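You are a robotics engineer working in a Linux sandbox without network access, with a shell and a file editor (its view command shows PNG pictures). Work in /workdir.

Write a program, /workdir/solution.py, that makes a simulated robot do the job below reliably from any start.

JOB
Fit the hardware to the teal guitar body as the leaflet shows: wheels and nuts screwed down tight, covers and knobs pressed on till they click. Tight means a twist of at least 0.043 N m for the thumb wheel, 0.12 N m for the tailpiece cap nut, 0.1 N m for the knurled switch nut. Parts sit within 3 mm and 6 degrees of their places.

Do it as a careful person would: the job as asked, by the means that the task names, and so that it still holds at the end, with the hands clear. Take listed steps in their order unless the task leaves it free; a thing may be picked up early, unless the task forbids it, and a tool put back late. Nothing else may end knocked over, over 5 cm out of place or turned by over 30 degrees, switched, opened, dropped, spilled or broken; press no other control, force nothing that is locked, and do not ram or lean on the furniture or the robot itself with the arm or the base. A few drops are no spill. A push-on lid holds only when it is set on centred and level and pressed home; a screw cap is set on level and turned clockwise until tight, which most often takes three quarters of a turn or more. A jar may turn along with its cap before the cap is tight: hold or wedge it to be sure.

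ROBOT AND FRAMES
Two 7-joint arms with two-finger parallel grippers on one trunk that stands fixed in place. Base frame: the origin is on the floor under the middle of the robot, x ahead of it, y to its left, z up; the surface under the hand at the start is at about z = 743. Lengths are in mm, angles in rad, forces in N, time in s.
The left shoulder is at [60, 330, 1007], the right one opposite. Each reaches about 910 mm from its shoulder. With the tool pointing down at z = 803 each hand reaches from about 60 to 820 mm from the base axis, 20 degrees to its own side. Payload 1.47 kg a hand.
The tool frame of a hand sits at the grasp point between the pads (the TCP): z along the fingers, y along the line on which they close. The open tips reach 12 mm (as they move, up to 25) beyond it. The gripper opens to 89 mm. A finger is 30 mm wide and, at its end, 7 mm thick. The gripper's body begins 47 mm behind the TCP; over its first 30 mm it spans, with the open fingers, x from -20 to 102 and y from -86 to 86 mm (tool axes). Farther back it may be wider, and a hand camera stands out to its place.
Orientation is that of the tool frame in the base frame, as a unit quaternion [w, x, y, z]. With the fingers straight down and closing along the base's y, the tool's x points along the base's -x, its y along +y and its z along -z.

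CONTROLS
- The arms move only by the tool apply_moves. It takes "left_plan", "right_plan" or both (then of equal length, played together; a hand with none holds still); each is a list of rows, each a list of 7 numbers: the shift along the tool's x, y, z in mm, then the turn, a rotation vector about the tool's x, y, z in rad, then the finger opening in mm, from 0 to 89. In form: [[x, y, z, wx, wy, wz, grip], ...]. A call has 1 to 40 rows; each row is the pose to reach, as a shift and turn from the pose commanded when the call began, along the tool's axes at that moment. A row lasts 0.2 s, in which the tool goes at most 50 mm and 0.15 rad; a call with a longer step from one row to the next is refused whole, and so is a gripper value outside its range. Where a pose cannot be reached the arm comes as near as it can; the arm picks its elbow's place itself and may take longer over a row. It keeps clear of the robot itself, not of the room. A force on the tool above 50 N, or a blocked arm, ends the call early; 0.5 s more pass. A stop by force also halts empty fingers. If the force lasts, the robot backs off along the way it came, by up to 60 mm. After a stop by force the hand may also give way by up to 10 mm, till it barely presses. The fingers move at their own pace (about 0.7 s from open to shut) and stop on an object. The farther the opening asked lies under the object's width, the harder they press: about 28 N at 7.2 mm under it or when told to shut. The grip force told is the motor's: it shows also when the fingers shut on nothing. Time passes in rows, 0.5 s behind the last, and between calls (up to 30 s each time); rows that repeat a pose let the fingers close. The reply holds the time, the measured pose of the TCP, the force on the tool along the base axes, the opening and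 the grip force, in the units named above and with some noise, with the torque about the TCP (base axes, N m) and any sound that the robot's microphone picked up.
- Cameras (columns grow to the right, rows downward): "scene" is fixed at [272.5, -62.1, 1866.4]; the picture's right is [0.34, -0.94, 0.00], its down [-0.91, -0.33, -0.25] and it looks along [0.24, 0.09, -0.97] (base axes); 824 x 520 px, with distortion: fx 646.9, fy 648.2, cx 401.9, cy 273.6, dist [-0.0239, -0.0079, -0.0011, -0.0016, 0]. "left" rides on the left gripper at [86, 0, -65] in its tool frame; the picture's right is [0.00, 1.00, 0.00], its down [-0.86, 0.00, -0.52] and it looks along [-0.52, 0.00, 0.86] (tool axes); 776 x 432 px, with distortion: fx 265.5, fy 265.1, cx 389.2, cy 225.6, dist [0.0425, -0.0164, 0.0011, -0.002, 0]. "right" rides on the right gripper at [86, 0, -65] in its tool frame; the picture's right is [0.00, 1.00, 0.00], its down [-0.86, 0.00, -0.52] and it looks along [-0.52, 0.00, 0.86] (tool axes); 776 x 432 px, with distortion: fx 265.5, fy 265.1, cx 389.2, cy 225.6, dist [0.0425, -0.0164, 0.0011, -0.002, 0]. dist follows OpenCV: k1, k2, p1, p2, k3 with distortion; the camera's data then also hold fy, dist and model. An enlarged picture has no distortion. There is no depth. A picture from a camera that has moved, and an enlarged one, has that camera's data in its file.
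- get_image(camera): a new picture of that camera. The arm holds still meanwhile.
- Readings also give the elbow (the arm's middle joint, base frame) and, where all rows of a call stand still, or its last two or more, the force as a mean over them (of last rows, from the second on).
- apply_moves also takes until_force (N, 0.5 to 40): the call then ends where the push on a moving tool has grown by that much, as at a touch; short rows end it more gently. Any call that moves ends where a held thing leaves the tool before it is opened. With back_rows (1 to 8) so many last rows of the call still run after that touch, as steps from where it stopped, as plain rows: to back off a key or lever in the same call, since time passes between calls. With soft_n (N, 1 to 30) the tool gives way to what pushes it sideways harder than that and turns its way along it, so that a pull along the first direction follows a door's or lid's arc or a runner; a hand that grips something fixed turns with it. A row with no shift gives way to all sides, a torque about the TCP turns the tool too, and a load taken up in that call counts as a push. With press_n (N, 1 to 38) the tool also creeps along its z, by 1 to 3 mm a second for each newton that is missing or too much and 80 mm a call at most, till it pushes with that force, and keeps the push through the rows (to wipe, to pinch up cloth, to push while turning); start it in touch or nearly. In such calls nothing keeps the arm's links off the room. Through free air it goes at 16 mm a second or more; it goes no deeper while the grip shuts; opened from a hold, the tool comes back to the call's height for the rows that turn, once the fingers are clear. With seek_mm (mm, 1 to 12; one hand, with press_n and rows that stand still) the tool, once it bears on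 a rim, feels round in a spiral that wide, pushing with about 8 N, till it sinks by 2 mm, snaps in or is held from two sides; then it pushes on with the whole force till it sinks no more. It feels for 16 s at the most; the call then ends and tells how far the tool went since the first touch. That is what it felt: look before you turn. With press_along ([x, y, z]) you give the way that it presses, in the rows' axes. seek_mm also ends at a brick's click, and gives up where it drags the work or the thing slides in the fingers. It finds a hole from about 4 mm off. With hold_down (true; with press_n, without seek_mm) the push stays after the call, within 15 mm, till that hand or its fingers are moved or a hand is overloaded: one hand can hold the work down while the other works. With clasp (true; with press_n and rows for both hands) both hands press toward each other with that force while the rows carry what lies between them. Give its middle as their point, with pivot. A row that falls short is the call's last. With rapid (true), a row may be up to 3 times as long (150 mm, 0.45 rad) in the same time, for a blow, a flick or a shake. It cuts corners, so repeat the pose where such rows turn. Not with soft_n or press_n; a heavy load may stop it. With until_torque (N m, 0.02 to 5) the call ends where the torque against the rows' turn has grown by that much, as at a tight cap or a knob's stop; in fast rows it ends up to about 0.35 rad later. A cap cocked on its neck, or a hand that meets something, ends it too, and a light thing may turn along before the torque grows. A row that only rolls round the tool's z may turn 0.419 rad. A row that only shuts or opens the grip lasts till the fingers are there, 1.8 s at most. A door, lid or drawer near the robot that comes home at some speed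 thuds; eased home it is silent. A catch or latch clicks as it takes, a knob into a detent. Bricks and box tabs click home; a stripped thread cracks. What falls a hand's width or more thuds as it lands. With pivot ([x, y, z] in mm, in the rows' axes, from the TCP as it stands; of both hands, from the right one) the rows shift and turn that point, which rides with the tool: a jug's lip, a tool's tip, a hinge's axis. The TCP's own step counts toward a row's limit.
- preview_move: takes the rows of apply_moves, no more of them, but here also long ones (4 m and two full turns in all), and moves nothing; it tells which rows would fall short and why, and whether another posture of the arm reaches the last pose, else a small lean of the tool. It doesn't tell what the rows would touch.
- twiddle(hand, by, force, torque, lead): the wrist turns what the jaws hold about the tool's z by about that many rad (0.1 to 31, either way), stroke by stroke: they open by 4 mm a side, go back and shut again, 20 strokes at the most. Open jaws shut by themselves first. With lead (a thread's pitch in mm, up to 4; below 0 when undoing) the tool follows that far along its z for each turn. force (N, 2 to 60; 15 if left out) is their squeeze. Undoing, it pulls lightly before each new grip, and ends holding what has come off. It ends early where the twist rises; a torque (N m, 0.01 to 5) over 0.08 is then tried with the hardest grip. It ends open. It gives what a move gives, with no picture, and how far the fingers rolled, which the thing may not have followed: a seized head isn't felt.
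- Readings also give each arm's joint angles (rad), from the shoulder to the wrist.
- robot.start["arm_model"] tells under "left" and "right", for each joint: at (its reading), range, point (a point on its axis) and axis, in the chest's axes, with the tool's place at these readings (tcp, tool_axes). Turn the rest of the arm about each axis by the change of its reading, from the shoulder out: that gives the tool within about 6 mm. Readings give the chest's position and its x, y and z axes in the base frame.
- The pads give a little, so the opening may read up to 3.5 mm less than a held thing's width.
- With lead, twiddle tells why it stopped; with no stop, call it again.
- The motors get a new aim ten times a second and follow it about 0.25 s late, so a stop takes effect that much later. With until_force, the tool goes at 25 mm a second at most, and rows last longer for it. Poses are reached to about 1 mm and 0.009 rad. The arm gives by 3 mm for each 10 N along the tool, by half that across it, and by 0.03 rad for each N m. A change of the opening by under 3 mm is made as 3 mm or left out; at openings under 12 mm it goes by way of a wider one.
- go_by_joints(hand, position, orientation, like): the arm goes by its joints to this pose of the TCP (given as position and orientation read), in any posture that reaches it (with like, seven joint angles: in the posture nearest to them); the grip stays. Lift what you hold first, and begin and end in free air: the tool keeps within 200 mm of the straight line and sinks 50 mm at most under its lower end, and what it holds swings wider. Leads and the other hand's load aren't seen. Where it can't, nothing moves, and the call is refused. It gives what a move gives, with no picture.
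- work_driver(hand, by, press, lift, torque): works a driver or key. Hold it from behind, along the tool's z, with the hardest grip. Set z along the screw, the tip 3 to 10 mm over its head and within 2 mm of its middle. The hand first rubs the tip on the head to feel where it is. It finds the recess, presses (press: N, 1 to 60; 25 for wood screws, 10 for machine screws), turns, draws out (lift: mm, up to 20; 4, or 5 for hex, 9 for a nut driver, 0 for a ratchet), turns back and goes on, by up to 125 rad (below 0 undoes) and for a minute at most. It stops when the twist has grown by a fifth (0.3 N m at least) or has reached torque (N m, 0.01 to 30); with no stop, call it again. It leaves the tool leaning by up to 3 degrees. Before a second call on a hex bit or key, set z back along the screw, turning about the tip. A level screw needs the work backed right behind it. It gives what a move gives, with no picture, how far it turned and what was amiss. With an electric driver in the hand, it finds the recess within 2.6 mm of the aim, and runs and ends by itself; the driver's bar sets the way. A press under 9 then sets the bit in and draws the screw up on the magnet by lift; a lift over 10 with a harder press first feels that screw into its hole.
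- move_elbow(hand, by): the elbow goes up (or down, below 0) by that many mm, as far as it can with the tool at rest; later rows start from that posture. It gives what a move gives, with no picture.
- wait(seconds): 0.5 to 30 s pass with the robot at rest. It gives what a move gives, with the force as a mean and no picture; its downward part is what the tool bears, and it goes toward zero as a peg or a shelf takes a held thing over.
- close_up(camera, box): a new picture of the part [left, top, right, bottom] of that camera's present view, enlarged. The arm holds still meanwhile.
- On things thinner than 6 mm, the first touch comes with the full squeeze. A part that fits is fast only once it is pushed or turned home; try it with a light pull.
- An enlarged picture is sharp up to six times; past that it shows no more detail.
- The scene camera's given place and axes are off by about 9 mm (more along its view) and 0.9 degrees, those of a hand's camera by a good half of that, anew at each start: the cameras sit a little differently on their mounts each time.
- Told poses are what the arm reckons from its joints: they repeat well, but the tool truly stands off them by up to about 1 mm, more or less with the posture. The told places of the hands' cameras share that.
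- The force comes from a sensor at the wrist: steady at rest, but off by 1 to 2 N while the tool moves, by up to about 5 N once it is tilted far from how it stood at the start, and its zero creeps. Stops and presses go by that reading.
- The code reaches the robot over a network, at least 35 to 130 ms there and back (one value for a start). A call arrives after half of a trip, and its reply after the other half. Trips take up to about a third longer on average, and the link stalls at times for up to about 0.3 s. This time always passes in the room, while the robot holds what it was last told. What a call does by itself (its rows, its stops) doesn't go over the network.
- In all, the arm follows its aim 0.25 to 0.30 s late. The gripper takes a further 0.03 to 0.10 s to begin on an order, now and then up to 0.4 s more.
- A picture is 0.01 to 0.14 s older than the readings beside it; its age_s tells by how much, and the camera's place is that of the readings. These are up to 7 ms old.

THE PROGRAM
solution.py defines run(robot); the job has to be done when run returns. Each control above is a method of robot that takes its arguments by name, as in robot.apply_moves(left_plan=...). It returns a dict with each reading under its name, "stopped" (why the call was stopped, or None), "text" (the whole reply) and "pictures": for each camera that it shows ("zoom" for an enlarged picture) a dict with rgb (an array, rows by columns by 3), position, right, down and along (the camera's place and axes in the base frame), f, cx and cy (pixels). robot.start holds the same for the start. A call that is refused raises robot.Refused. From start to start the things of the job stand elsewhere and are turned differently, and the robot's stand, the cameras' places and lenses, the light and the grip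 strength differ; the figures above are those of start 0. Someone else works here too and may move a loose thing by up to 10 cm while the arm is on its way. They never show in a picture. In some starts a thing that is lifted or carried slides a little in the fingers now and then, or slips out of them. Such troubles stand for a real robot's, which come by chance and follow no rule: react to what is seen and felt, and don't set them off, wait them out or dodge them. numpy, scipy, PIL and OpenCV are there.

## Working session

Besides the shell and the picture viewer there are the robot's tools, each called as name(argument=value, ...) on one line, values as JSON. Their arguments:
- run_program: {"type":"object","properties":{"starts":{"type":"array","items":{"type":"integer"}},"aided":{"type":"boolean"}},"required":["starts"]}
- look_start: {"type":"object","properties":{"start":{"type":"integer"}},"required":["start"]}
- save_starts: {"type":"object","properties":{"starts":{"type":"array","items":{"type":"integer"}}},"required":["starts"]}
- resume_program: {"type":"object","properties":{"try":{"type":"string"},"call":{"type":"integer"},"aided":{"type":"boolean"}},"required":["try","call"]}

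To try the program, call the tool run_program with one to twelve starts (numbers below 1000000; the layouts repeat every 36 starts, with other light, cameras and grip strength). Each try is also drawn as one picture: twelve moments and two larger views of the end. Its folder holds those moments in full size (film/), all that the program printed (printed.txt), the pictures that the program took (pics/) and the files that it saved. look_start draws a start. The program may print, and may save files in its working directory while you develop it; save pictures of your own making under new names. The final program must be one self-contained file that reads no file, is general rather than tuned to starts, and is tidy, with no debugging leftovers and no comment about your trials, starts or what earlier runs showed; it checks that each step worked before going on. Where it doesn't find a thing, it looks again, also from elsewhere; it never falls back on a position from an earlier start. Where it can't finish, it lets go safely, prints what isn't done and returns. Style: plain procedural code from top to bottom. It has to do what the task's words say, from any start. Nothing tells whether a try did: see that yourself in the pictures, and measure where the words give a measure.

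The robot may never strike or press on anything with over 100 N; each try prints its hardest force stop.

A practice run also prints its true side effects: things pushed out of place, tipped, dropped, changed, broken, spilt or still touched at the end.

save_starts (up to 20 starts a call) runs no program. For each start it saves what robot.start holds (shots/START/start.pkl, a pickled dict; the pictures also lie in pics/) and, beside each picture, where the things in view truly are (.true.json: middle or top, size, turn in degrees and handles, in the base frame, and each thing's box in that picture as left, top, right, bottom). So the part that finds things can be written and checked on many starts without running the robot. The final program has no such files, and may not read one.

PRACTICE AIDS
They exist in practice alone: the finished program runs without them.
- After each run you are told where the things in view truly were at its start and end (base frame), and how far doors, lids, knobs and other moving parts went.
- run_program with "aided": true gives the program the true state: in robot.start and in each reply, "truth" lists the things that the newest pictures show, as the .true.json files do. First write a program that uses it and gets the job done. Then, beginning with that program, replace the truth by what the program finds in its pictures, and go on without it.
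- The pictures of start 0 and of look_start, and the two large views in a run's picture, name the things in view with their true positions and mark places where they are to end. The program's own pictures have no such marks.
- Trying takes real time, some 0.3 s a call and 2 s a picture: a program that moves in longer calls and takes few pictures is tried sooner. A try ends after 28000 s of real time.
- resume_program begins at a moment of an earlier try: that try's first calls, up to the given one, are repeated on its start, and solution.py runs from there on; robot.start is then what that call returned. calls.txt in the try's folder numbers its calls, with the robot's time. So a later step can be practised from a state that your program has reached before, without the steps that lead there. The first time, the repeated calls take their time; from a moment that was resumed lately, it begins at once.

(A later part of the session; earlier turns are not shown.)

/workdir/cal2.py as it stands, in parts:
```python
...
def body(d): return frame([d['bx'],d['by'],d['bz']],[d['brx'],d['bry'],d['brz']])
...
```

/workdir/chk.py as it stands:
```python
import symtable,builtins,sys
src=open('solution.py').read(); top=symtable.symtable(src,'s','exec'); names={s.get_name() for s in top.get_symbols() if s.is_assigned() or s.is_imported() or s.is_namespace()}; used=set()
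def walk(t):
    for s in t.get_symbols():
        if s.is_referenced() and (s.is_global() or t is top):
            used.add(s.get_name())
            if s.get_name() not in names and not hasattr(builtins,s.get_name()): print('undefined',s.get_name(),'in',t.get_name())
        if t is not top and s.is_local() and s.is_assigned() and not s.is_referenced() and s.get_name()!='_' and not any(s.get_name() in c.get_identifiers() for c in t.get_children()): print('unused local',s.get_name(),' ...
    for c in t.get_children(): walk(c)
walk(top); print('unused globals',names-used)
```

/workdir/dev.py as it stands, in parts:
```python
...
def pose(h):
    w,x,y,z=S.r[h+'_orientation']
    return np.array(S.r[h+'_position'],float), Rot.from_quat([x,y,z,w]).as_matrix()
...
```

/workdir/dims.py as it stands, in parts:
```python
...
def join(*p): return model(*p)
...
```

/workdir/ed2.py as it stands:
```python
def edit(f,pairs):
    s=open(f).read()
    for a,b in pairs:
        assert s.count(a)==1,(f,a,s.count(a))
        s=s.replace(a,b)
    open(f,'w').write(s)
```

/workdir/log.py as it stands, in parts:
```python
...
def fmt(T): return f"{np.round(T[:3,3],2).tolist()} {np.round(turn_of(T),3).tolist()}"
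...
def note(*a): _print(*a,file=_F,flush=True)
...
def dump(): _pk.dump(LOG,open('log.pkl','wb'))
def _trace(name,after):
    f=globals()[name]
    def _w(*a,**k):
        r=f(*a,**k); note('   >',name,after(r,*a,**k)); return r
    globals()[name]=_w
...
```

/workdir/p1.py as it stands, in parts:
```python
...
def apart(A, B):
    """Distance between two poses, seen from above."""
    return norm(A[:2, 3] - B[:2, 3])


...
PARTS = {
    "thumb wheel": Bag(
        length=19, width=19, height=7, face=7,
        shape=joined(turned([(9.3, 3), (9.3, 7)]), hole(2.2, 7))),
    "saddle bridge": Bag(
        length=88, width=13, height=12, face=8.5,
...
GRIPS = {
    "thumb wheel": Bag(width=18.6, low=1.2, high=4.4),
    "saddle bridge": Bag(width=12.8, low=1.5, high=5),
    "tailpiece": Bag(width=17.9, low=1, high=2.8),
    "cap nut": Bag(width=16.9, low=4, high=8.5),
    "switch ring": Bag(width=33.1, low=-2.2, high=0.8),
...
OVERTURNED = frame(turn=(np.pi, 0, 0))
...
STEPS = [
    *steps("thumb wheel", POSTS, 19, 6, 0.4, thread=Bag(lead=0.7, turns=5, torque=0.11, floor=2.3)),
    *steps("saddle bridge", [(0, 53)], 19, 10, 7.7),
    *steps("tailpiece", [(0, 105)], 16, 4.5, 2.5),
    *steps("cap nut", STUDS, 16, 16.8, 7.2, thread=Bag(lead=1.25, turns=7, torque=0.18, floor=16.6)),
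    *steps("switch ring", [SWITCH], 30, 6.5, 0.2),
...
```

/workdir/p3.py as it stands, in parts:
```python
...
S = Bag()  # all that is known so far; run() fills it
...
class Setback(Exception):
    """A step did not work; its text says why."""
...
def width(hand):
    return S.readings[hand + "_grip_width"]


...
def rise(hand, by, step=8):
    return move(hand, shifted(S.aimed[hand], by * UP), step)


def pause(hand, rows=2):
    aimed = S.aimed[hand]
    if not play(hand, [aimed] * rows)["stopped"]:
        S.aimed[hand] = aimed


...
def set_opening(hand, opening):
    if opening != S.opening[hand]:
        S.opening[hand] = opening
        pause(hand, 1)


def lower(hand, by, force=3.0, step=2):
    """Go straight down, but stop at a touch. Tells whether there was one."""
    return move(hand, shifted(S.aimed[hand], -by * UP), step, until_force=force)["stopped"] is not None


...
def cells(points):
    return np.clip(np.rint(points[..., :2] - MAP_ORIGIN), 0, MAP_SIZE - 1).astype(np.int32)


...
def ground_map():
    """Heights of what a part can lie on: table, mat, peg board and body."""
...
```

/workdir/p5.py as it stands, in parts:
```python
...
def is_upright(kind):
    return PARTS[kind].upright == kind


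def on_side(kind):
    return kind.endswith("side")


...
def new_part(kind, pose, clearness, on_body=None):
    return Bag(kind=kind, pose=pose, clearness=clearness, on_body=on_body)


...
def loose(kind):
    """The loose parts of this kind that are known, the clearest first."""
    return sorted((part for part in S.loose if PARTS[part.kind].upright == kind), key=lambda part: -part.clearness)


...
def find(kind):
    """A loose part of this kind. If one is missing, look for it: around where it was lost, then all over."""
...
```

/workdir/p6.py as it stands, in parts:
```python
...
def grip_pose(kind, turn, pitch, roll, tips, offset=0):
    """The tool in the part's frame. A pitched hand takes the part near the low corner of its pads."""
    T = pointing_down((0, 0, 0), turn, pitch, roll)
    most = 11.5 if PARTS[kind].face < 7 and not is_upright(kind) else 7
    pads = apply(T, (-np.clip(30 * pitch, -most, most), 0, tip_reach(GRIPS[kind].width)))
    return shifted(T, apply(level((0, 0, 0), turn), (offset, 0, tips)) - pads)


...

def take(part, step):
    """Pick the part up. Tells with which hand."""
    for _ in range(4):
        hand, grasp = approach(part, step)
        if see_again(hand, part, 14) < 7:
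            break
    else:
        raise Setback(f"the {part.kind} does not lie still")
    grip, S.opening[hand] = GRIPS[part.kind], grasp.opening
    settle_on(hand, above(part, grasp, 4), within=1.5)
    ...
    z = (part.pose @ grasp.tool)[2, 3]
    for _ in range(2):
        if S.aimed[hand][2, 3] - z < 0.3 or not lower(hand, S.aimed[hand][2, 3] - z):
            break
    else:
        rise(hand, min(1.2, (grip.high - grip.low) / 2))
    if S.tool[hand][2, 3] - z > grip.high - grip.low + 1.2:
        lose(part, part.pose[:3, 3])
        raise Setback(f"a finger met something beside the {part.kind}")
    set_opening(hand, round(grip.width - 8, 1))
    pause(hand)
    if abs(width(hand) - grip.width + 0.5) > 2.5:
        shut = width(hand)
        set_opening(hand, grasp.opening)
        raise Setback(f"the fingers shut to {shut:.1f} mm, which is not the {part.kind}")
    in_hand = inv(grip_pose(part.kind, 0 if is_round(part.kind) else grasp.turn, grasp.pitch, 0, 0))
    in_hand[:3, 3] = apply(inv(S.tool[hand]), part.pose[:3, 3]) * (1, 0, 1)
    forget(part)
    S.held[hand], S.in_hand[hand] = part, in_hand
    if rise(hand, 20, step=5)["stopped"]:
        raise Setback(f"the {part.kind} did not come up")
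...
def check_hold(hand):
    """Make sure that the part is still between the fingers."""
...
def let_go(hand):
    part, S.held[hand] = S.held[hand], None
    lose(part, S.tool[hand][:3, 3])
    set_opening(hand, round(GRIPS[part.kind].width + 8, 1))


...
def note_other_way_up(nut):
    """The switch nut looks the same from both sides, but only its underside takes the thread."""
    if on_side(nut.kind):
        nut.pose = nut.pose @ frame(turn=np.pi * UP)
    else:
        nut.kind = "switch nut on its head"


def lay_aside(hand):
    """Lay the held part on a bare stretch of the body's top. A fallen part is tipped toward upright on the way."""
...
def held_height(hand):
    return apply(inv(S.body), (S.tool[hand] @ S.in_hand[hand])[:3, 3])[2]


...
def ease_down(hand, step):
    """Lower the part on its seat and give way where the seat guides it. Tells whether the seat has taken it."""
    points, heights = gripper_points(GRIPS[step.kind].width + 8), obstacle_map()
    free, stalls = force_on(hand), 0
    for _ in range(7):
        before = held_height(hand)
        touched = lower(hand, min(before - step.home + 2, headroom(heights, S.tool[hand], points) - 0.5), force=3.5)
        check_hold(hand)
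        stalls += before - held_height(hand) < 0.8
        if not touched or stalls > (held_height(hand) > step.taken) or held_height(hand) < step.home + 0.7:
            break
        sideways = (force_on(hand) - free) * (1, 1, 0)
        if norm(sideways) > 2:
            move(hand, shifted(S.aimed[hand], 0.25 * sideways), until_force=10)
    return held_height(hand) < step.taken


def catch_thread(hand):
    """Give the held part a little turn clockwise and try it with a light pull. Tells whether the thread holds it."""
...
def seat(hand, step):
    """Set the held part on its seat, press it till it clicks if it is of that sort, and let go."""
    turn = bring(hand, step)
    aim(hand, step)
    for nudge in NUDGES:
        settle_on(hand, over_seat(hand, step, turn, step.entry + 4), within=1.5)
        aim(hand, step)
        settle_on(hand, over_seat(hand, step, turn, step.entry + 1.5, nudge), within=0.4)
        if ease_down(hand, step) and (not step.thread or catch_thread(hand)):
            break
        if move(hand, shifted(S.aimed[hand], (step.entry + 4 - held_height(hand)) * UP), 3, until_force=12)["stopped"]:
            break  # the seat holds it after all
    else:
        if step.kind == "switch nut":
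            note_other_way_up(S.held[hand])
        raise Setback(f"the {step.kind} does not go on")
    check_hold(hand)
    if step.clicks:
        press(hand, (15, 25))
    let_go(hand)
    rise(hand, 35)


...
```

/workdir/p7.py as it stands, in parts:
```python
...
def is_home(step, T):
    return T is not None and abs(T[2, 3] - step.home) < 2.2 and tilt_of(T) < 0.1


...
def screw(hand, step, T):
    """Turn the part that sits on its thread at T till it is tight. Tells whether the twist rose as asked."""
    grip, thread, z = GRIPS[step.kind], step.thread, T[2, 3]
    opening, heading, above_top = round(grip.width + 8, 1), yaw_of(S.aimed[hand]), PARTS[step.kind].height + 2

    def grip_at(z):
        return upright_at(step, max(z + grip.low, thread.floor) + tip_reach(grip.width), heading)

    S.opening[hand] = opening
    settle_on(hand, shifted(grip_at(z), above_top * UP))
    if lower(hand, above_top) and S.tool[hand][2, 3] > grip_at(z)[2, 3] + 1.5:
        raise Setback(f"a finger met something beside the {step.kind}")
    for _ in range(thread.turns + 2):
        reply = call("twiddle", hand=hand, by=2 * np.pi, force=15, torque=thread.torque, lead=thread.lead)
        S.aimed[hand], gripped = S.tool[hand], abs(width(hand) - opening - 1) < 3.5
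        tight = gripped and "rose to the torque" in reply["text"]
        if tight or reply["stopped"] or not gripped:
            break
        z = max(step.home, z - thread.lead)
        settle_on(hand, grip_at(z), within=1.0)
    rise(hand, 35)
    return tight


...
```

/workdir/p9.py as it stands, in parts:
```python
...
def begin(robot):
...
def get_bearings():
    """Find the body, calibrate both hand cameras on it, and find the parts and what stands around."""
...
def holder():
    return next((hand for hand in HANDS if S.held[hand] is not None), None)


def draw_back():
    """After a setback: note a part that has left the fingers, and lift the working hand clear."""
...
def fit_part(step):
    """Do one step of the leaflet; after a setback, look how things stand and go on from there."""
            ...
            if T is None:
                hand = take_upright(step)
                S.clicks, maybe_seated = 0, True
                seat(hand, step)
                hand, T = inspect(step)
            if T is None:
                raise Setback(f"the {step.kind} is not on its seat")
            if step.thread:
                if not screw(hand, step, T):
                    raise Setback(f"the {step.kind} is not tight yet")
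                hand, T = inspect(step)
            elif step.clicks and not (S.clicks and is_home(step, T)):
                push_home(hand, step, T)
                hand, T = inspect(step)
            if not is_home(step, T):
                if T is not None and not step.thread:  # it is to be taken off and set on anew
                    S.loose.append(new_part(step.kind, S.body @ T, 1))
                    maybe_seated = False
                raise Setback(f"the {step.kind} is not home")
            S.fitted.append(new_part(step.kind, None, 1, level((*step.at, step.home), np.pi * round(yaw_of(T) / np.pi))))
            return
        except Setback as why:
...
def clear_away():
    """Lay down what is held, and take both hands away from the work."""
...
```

```bash
cd /workdir; cat ed2.py | head -20; python - <<'E'
import ed2
ed2.edit('p6.py',[
('most = 11.5 if PARTS[kind].face < 7 and not is_upright(kind) else 7','most = 15.5 if PARTS[kind].face < 7 and not is_upright(kind) else 7'),
('''def take(part, step):
    """Pick''','''def is_thin(part):
    """Whether the fingers catch the part only with their tips right on the ground."""
    if part.kind == "switch ring":
        return ground_map()[tuple(cells(part.pose[:3, 3]))] > part.pose[2, 3] - 3
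    return PARTS[part.kind].face < 7 and not is_upright(part.kind)


def feel_ground(hand):
    for _ in range(2):
        lower(hand, 3)


def take(part, step):
    """Pick'''),
('''        raise Setback(f"a finger met something beside the {part.kind}")
    set_opening(hand, round(grip.width - 8, 1))
''','''        raise Setback(f"a finger met something beside the {part.kind}")
    if is_thin(part):
        feel_ground(hand)
    set_opening(hand, round(grip.width - SQUEEZE[0], 1))
'''),
('''def is_thin(part):''','''SQUEEZE = [8]


def is_thin(part):'''),
('''    return held_height(hand) < step.taken


''','''    return held_height(hand) < step.taken + 2.5 * (step.kind == "switch ring")  # the fingers meet the body first


'''),
('''        if ease_down(hand, step) and (not step.thread or catch_thread(hand)):
            break
''','''        taken = ease_down(hand, step)
        if step.kind == "switch nut" and held_height(hand) < 5.5:
            note_other_way_up(S.held[hand])
            raise Setback("the switch nut slides down its thread, so it is upside down")
        if taken and (not step.thread or catch_thread(hand)):
            break
'''),
('''    else:
        if step.kind == "switch nut":
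            note_other_way_up(S.held[hand])
        raise Setback(f"the {step.kind} does not go on")''','''    else:
        raise Setback(f"the {step.kind} does not go on")'''),
])
ed2.edit('p7.py',[
('''    """Turn the part that sits on its thread at T till it is tight. Tells whether the twist rose as asked."""''',
'''    """Turn the part that sits on its thread at T till it is tight. Tells False if it turns and turns in vain."""'''),
('''        tight = gripped and "rose to the torque" in reply["text"]
        if tight or reply["stopped"] or not gripped:
            break
''','''        tight = "rose to the torque" in reply["text"]
        if not gripped or (reply["stopped"] and not tight):
            raise Setback(f"the fingers did not turn the {step.kind}")
        if tight:
            break
'''),
])
ed2.edit('p9.py',[
('''                if not screw(hand, step, T):
                    raise Setback(f"the {step.kind} is not tight yet")
''','''                if not screw(hand, step, T):
                    if step.kind == "switch nut" and is_home(step, T):  # it has fallen on its seat upside down
                        S.loose.append(new_part("switch nut on its head", S.body @ T, 1))
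                        maybe_seated = False
                    raise Setback(f"the {step.kind} does not get tight")
''')])
E
cat > e25.py <<'E'

import os as _os, copy as _cp
_START=int(_os.getcwd().rstrip('/').split('start')[-1].split('/')[0]) if 'start' in _os.getcwd() else None
def _near(p,r=45): return [(t['name'],t['centre'],t['tilt'],t['yaw']) for t in (_TR[0] or []) if norm(np.array(t['centre'][:2])-p[:2])<r]
_trace('examine',lambda r,p:f'{p.kind} {p.clearness:.2f} {p.pose[:3,3].round()} => '+str([(q.kind,round(float(q.clearness),2),fmt(q.pose)) for q in S.loose if apart(q.pose,p.pose)<25])+' TRUTH '+str(_near(p.pose[:3,3],30)))
def screw(hand,step,T): return True
class Timeout(Exception): pass
_call2=call; CAP=[1e9]
def call(control,**a):
    if S.readings['time']>CAP[0]: CAP[0]=1e9; raise Timeout()
    return _call2(control,**a)
def _where():
    f=_sys._getframe(3); out=[]
    while f and len(out)<4:
        if f.f_code.co_name not in('run','_run','_w','fit_part','resume','go','play','move','<module>','_run_code','_run_module_as_main'): out.append(f.f_code.co_name)
        f=f.f_back
    return '<'.join(out)
DEPTH=[0]; _fg=feel_ground
def feel_ground(hand):
    _fg(hand)
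    if DEPTH[0]: rise(hand,-DEPTH[0]); pause(hand)
def ring_test():
    step=STEPS[6]
    lay_aside(take(find(step.kind),step))
    for DEPTH[0],SQUEEZE[0] in ((0,8),(0,3.5),(2,8),(2,3.5)):
        try:
            hand=take(find(step.kind),step); pause(hand); check_hold(hand)
            note('RESULT ring ok',DEPTH,SQUEEZE,width(hand)); rise(hand,40); pause(hand); check_hold(hand); note('RESULT ring still',width(hand)); lay_aside(hand)
        except Setback as why:
            note('RESULT ring FAIL',DEPTH,SQUEEZE,why); draw_back()
    DEPTH[0],SQUEEZE[0]=0,8
def flip(step):
    """turn a part on its head by the program's own means"""
    kind=step.kind; part=find(kind); part.kind=kind+' on its head'
    if kind=='thumb wheel':
        keep=(PARTS[part.kind],GRIPS[part.kind]); PARTS[part.kind]=Bag(**{**PARTS[kind].__dict__,'rest':keep[0].rest}); PARTS[part.kind].upright=kind
    _sa=globals()['see_again']
    def sa(hand,p,r):
        k=p.kind; p.kind=kind
        try: return _sa(hand,p,r)
        finally: p.kind=k
    globals()['see_again']=sa
    _ig=globals()['is_thin']; globals()['is_thin']=lambda p:False
    try:
        if kind=='thumb wheel':
            PARTS[part.kind].face=6.9; GRIPS[part.kind]=Bag(width=18.6,low=1,high=4)
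        hand=take(part,step)
    finally:
        globals()['see_again']=_sa; globals()['is_thin']=_ig
        if kind=='thumb wheel': PARTS[part.kind],GRIPS[part.kind]=keep
    lay_aside(hand)
    q=[q for q in loose(kind) if q.pose[2,3]>S.body[2,3]-5]
    if q and on_side(q[0].kind):
        P=PARTS[q[0].kind]; keep=P.rest
        if kind=='thumb wheel': P.rest=keep@OVERTURNED
        try: lay_aside(take(q[0],step))
        finally: P.rest=keep
    return str([(q.kind,q.pose[:3,3].round().tolist()) for q in loose(kind)])
def go(robot):
    begin(robot)
    try: get_bearings()
    except Stuck as why: print('STUCK',why); return
    note('CWD',_os.getcwd()); which=int(S.loose[0].pose[0,3]*10)%2 if _START is None else _START%2
    CAP[0]=S.readings['time']+250
    try: ring_test()
    except (Setback,Timeout,Stuck) as why: note('RESULT ring test aborted',why)
    CAP[0]=1e9; dump()
    if holder(): let_go(holder())
    draw_back()
    step=_cp.copy(STEPS[7 if which else 0]); step.home={'thumb wheel':3.3,'switch nut':7.7}[step.kind]; what=None
    try: what=flip(step)
    except Setback as why: note('PRINT drop:',why); draw_back()
    note('DROP',step.kind,what); t0,n0=S.readings['time'],_N[0]; CAP[0]=t0+350
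    try: fit_part(step); res='ok'
    except Stuck as why: res='FAIL '+str(why)
    except Timeout: res='FAIL time'
    CAP[0]=1e9; note('RESULT',step.kind,res,round(S.readings['time']-t0),'s calls',n0,_N[0],what); dump()
    clear_away()
def print(*a): note('PRINT',*a)
E
./mk log.py e25.py && python chk.py | grep undefined; cat runs/036_start36/calls.txt | head -3; ls runs/036_start36
```

```text
def edit(f,pairs):
    s=open(f).read()
    for a,b in pairs:
        assert s.count(a)==1,(f,a,s.count(a))
        s=s.replace(a,b)
    open(f,'w').write(s)
1 6.7 s apply_moves
2 11.8 s apply_moves
3 11.9 s close_up
calls.txt
film
film.png
log.pkl
pics
printed.txt
solution.py
state_177.pkl
state_216.pkl
state_259.pkl
state_281.pkl
state_302.pkl
state_344.pkl
state_388.pkl
state_412.pkl
state_456.pkl
state_478.pkl
state_500.pkl
state_529.pkl
state_555.pkl
state_589.pkl
state_622.pkl
state_657.pkl
trace.txt
```

run_program(starts=[36,37,38,43,48,49], aided=true)

```text
start 36: the program ran to its end; ended at 489 s after 357 calls; force stops 0; side effects: none; picture: runs/037_start36/film.png
truly, at the start (base frame, mm): saddle bridge middle [675.0, 356.0, 746.0], turned -106.0 degrees; tailpiece middle [629.0, 266.0, 746.0], turned -143.0 degrees; switch ring middle [543.0, 283.0, 756.0], turned -97.0 degrees; soapbar pickup middle [354.0, -321.0, 751.0], turned -94.0 degrees; soapbar pickup middle [491.0, -335.0, 751.0], turned -102.0 degrees; knurled switch nut middle [537.0, 233.0, 756.0], turned -97.0 degrees; soapbar cover middle [556.0, 380.0, 747.0], turned -77.0 degrees; thumb wheel middle [697.0, 200.0, 743.0], turned 56.0 degrees; tailpiece cap nut middle [391.0, 240.0, 747.0], turned 170.0 degrees; soapbar cover middle [678.0, -356.0, 747.0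], turned -79.0 degrees; thumb wheel middle [297.0, -65.0, 743.0], turned -63.0 degrees; tailpiece cap nut middle [759.0, 183.0, 747.0], turned 177.0 degrees; gold knob middle [434.0, 370.0, 747.0], turned 65.0 degrees; black knob middle [383.0, 291.0, 747.0], turned -74.0 degrees; gold knob middle [333.0, 271.0, 747.0], turned -149.0 degrees; black knob middle [322.0, 335.0, 747.0], turned 23.0 degrees
truly, at the end (base frame, mm): saddle bridge middle [675.0, 356.0, 746.0], turned -106.0 degrees; tailpiece middle [629.0, 266.0, 746.0], turned -143.0 degrees; switch ring middle [532.0, 105.0, 786.0], turned -124.0 degrees; soapbar pickup middle [354.0, -321.0, 751.0], turned -94.0 degrees; soapbar pickup middle [491.0, -335.0, 751.0], turned -102.0 degrees; knurled switch nut middle [537.0, 233.0, 756.0], turned -97.0 degrees; soapbar cover middle [556.0, 380.0, 747.0], turned -77.0 degrees; thumb wheel middle [697.0, 200.0, 743.0], turned 56.0 degrees; tailpiece cap nut middle [391.0, 240.0, 747.0], turned 170.0 degrees; soapbar cover middle [678.0, -356.0, 747.0], turned -79.0 degrees; thumb wheel middle [453.0, -17.0, 792.0], turned -59.0 degrees; tailpiece cap nut middle [759.0, 183.0, 747.0], turned 177.0 degrees; gold knob middle [434.0, 370.0, 747.0], turned 65.0 degrees; black knob middle [383.0, 291.0, 747.0], turned -74.0 degrees; gold knob middle [333.0, 271.0, 747.0], turned -149.0 degrees; black knob middle [322.0, 335.0, 747.0], turned 23.0 degrees

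start 37: the program ran to its end; ended at 799 s after 515 calls; force stops 0; side effects: none; picture: runs/037_start37/film.png
truly, at the start (base frame, mm): saddle bridge middle [382.0, 366.0, 746.0], turned 10.0 degrees; tailpiece middle [577.0, 226.0, 746.0], turned -5.0 degrees; switch ring middle [512.0, 256.0, 756.0], turned -82.0 degrees; soapbar pickup middle [332.0, -380.0, 751.0], turned 37.0 degrees; soapbar pickup middle [586.0, -388.0, 751.0], turned 154.0 degrees; knurled switch nut middle [519.0, 207.0, 756.0], turned -82.0 degrees; soapbar cover middle [692.0, 272.0, 747.0], turned -101.0 degrees; thumb wheel middle [353.0, 276.0, 743.0], turned -175.0 degrees; tailpiece cap nut middle [503.0, 317.0, 747.0], turned -177.0 degrees; soapbar cover middle [719.0, -367.0, 747.0], turned -172.0 degrees; thumb wheel middle [485.0, 178.0, 751.0], turned -24.0 degrees; tailpiece cap nut middle [297.0, -111.0, 747.0], turned -57.0 degrees; gold knob middle [585.0, 330.0, 747.0], turned 155.0 degrees; black knob middle [683.0, 63.0, 747.0], turned -157.0 degrees; gold knob middle [326.0, 197.0, 747.0], turned -152.0 degrees; black knob middle [300.0, 250.0, 747.0], turned 11.0 degrees
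truly, at the end (base frame, mm): saddle bridge middle [382.0, 366.0, 746.0], turned 10.0 degrees; tailpiece middle [577.0, 226.0, 746.0], turned -5.0 degrees; switch ring middle [589.0, -5.0, 786.0], turned -95.0 degrees; soapbar pickup middle [332.0, -380.0, 751.0], turned 37.0 degrees; soapbar pickup middle [586.0, -388.0, 751.0], turned 154.0 degrees; knurled switch nut middle [534.0, 52.0, 788.0], turned 112.0 degrees; soapbar cover middle [692.0, 272.0, 747.0], turned -101.0 degrees; thumb wheel middle [353.0, 276.0, 743.0], turned -175.0 degrees; tailpiece cap nut middle [503.0, 317.0, 747.0], turned -177.0 degrees; soapbar cover middle [719.0, -367.0, 747.0], turned -172.0 degrees; thumb wheel middle [485.0, 178.0, 751.0], turned -24.0 degrees; tailpiece cap nut middle [297.0, -111.0, 747.0], turned -57.0 degrees; gold knob middle [585.0, 330.0, 747.0], turned 155.0 degrees; black knob middle [683.0, 63.0, 747.0], turned -157.0 degrees; gold knob middle [326.0, 197.0, 747.0], turned -152.0 degrees; black knob middle [300.0, 250.0, 747.0], turned 11.0 degrees

start 38: the program ran to its end; ended at 327 s after 264 calls; force stops 0; side effects: none; picture: runs/037_start38/film.png
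truly, at the start (base frame, mm): saddle bridge middle [544.0, 213.0, 746.0], turned 1.0 degrees; tailpiece middle [671.0, 61.0, 746.0], turned 1.0 degrees; switch ring middle [458.0, 250.0, 756.0], turned -91.0 degrees; soapbar pickup middle [304.0, -396.0, 751.0], turned -82.0 degrees; soapbar pickup middle [425.0, -379.0, 751.0], turned -85.0 degrees; knurled switch nut middle [457.0, 200.0, 756.0], turned -91.0 degrees; soapbar cover middle [737.0, 158.0, 747.0], turned -15.0 degrees; thumb wheel middle [459.0, 150.0, 743.0], turned 143.0 degrees; tailpiece cap nut middle [305.0, 239.0, 747.0], turned -106.0 degrees; soapbar cover middle [610.0, -383.0, 747.0], turned -73.0 degrees; thumb wheel middle [304.0, 320.0, 743.0], turned -26.0 degrees; tailpiece cap nut middle [526.0, 369.0, 747.0], turned 137.0 degrees; gold knob middle [354.0, 309.0, 747.0], turned 84.0 degrees; black knob middle [556.0, 318.0, 747.0], turned -167.0 degrees; gold knob middle [265.0, 192.0, 747.0], turned 171.0 degrees; black knob middle [312.0, 199.0, 747.0], turned -9.0 degrees
truly, at the end (base frame, mm): saddle bridge middle [544.0, 213.0, 746.0], turned 1.0 degrees; tailpiece middle [671.0, 61.0, 746.0], turned 1.0 degrees; switch ring middle [540.0, -7.0, 786.0], turned -134.0 degrees; soapbar pickup middle [304.0, -396.0, 751.0], turned -82.0 degrees; soapbar pickup middle [425.0, -379.0, 751.0], turned -85.0 degrees; knurled switch nut middle [457.0, 200.0, 756.0], turned -91.0 degrees; soapbar cover middle [737.0, 158.0, 747.0], turned -15.0 degrees; thumb wheel middle [459.0, 150.0, 743.0], turned 143.0 degrees; tailpiece cap nut middle [305.0, 239.0, 747.0], turned -106.0 degrees; soapbar cover middle [610.0, -383.0, 747.0], turned -73.0 degrees; thumb wheel middle [304.0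, 320.0, 743.0], turned -26.0 degrees; tailpiece cap nut middle [526.0, 369.0, 747.0], turned 137.0 degrees; gold knob middle [354.0, 309.0, 747.0], turned 84.0 degrees; black knob middle [556.0, 318.0, 747.0], turned -167.0 degrees; gold knob middle [265.0, 192.0, 747.0], turned 171.0 degrees; black knob middle [312.0, 199.0, 747.0], turned -9.0 degrees

start 43: the program ran to its end; ended at 604 s after 399 calls; force stops 0; side effects: none; picture: runs/037_start43/film.png
truly, at the start (base frame, mm): saddle bridge middle [591.0, 282.0, 746.0], turned -1.0 degrees; tailpiece middle [608.0, 378.0, 746.0], turned -88.0 degrees; switch ring middle [509.0, 286.0, 756.0], turned -85.0 degrees; soapbar pickup middle [373.0, -347.0, 751.0], turned -73.0 degrees; soapbar pickup middle [480.0, -346.0, 751.0], turned -85.0 degrees; knurled switch nut middle [513.0, 236.0, 756.0], turned -85.0 degrees; soapbar cover middle [758.0, 221.0, 747.0], turned 42.0 degrees; thumb wheel middle [313.0, 358.0, 743.0], turned -98.0 degrees; tailpiece cap nut middle [373.0, 363.0, 747.0], turned -71.0 degrees; soapbar cover middle [623.0, -336.0, 747.0], turned -83.0 degrees; thumb wheel middle [421.0, 292.0, 751.0], turned -51.0 degrees; tailpiece cap nut middle [346.0, 310.0, 747.0], turned 41.0 degrees; gold knob middle [426.0, 378.0, 747.0], turned 21.0 degrees; black knob middle [297.0, 64.0, 747.0], turned -147.0 degrees; gold knob middle [374.0, 223.0, 747.0], turned -74.0 degrees; black knob middle [323.0, 252.0, 747.0], turned 123.0 degrees
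truly, at the end (base frame, mm): saddle bridge middle [591.0, 282.0, 746.0], turned -1.0 degrees; tailpiece middle [608.0, 378.0, 746.0], turned -88.0 degrees; switch ring middle [609.0, 49.0, 786.0], turned -31.0 degrees; soapbar pickup middle [373.0, -347.0, 751.0], turned -73.0 degrees; soapbar pickup middle [480.0, -346.0, 751.0], turned -85.0 degrees; knurled switch nut middle [572.0, -164.0, 795.0], turned -32.0 degrees; soapbar cover middle [758.0, 221.0, 747.0], turned 42.0 degrees; thumb wheel middle [313.0, 358.0, 743.0], turned -98.0 degrees; tailpiece cap nut middle [373.0, 363.0, 747.0], turned -71.0 degrees; soapbar cover middle [623.0, -336.0, 747.0], turned -83.0 degrees; thumb wheel middle [421.0, 292.0, 751.0], turned -51.0 degrees; tailpiece cap nut middle [346.0, 310.0, 747.0], turned 41.0 degrees; gold knob middle [426.0, 378.0, 747.0], turned 21.0 degrees; black knob middle [297.0, 64.0, 747.0], turned -147.0 degrees; gold knob middle [374.0, 223.0, 747.0], turned -74.0 degrees; black knob middle [323.0, 252.0, 747.0], turned 123.0 degrees

start 48: the program ran to its end; ended at 433 s after 327 calls; force stops 0; side effects: none; picture: runs/037_start48/film.png
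truly, at the start (base frame, mm): saddle bridge middle [684.0, 314.0, 746.0], turned -73.0 degrees; tailpiece middle [584.0, 226.0, 746.0], turned 6.0 degrees; switch ring middle [498.0, 251.0, 756.0], turned -88.0 degrees; soapbar pickup middle [295.0, -377.0, 751.0], turned -86.0 degrees; soapbar pickup middle [405.0, -377.0, 751.0], turned -88.0 degrees; knurled switch nut middle [499.0, 201.0, 756.0], turned -88.0 degrees; soapbar cover middle [708.0, 162.0, 747.0], turned -119.0 degrees; thumb wheel middle [359.0, 182.0, 743.0], turned 94.0 degrees; tailpiece cap nut middle [645.0, -50.0, 747.0], turned 33.0 degrees; soapbar cover middle [608.0, -383.0, 747.0], turned -57.0 degrees; thumb wheel middle [505.0, 141.0, 743.0], turned 53.0 degrees; tailpiece cap nut middle [328.0, 145.0, 747.0], turned 93.0 degrees; gold knob middle [348.0, 237.0, 747.0], turned -169.0 degrees; black knob middle [280.0, 239.0, 747.0], turned 116.0 degrees; gold knob middle [384.0, 345.0, 747.0], turned 152.0 degrees; black knob middle [316.0, 186.0, 747.0], turned 86.0 degrees
truly, at the end (base frame, mm): saddle bridge middle [684.0, 314.0, 746.0], turned -73.0 degrees; tailpiece middle [584.0, 226.0, 746.0], turned 6.0 degrees; switch ring middle [484.0, 52.0, 786.0], turned -120.0 degrees; soapbar pickup middle [295.0, -377.0, 751.0], turned -86.0 degrees; soapbar pickup middle [405.0, -377.0, 751.0], turned -88.0 degrees; knurled switch nut middle [499.0, 201.0, 756.0], turned -88.0 degrees; soapbar cover middle [708.0, 162.0, 747.0], turned -119.0 degrees; thumb wheel middle [403.0, -67.0, 792.0], turned 62.0 degrees; tailpiece cap nut middle [645.0, -50.0, 747.0], turned 33.0 degrees; soapbar cover middle [608.0, -383.0, 747.0], turned -57.0 degrees; thumb wheel middle [505.0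, 141.0, 743.0], turned 53.0 degrees; tailpiece cap nut middle [328.0, 145.0, 747.0], turned 93.0 degrees; gold knob middle [348.0, 237.0, 747.0], turned -169.0 degrees; black knob middle [280.0, 239.0, 747.0], turned 116.0 degrees; gold knob middle [384.0, 345.0, 747.0], turned 152.0 degrees; black knob middle [316.0, 186.0, 747.0], turned 86.0 degrees

start 49: the program ran to its end; ended at 658 s after 440 calls; force stops 0; side effects: none; picture: runs/037_start49/film.png
truly, at the start (base frame, mm): saddle bridge middle [643.0, 415.0, 746.0], turned 8.0 degrees; tailpiece middle [541.0, 469.0, 746.0], turned -117.0 degrees; switch ring middle [581.0, 339.0, 756.0], turned -89.0 degrees; soapbar pickup middle [410.0, -274.0, 751.0], turned -91.0 degrees; soapbar pickup middle [522.0, -295.0, 751.0], turned 131.0 degrees; knurled switch nut middle [582.0, 289.0, 756.0], turned -89.0 degrees; soapbar cover middle [823.0, 311.0, 747.0], turned -35.0 degrees; thumb wheel middle [366.0, 308.0, 743.0], turned 93.0 degrees; tailpiece cap nut middle [539.0, 242.0, 749.0], turned -91.0 degrees; soapbar cover middle [706.0, -272.0, 747.0], turned 112.0 degrees; thumb wheel middle [644.0, 296.0, 743.0], turned -2.0 degrees; tailpiece cap nut middle [434.0, 395.0, 747.0], turned 46.0 degrees; gold knob middle [348.0, 205.0, 747.0], turned 71.0 degrees; black knob middle [357.0, 388.0, 747.0], turned -31.0 degrees; gold knob middle [801.0, 393.0, 747.0], turned -87.0 degrees; black knob middle [721.0, 329.0, 747.0], turned -136.0 degrees
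truly, at the end (base frame, mm): saddle bridge middle [643.0, 415.0, 746.0], turned 8.0 degrees; tailpiece middle [541.0, 469.0, 746.0], turned -117.0 degrees; switch ring middle [640.0, 92.0, 786.0], turned -117.0 degrees; soapbar pickup middle [410.0, -274.0, 751.0], turned -91.0 degrees; soapbar pickup middle [522.0, -295.0, 751.0], turned 131.0 degrees; knurled switch nut middle [622.0, -114.0, 795.0], turned 49.0 degrees; soapbar cover middle [823.0, 311.0, 747.0], turned -35.0 degrees; thumb wheel middle [366.0, 308.0, 743.0], turned 93.0 degrees; tailpiece cap nut middle [539.0, 242.0, 749.0], turned -91.0 degrees; soapbar cover middle [706.0, -272.0, 747.0], turned 112.0 degrees; thumb wheel middle [644.0, 296.0, 743.0], turned -2.0 degrees; tailpiece cap nut middle [434.0, 395.0, 747.0], turned 46.0 degrees; gold knob middle [348.0, 205.0, 747.0], turned 71.0 degrees; black knob middle [357.0, 388.0, 747.0], turned -31.0 degrees; gold knob middle [801.0, 393.0, 747.0], turned -87.0 degrees; black knob middle [721.0, 329.0, 747.0], turned -136.0 degrees
```

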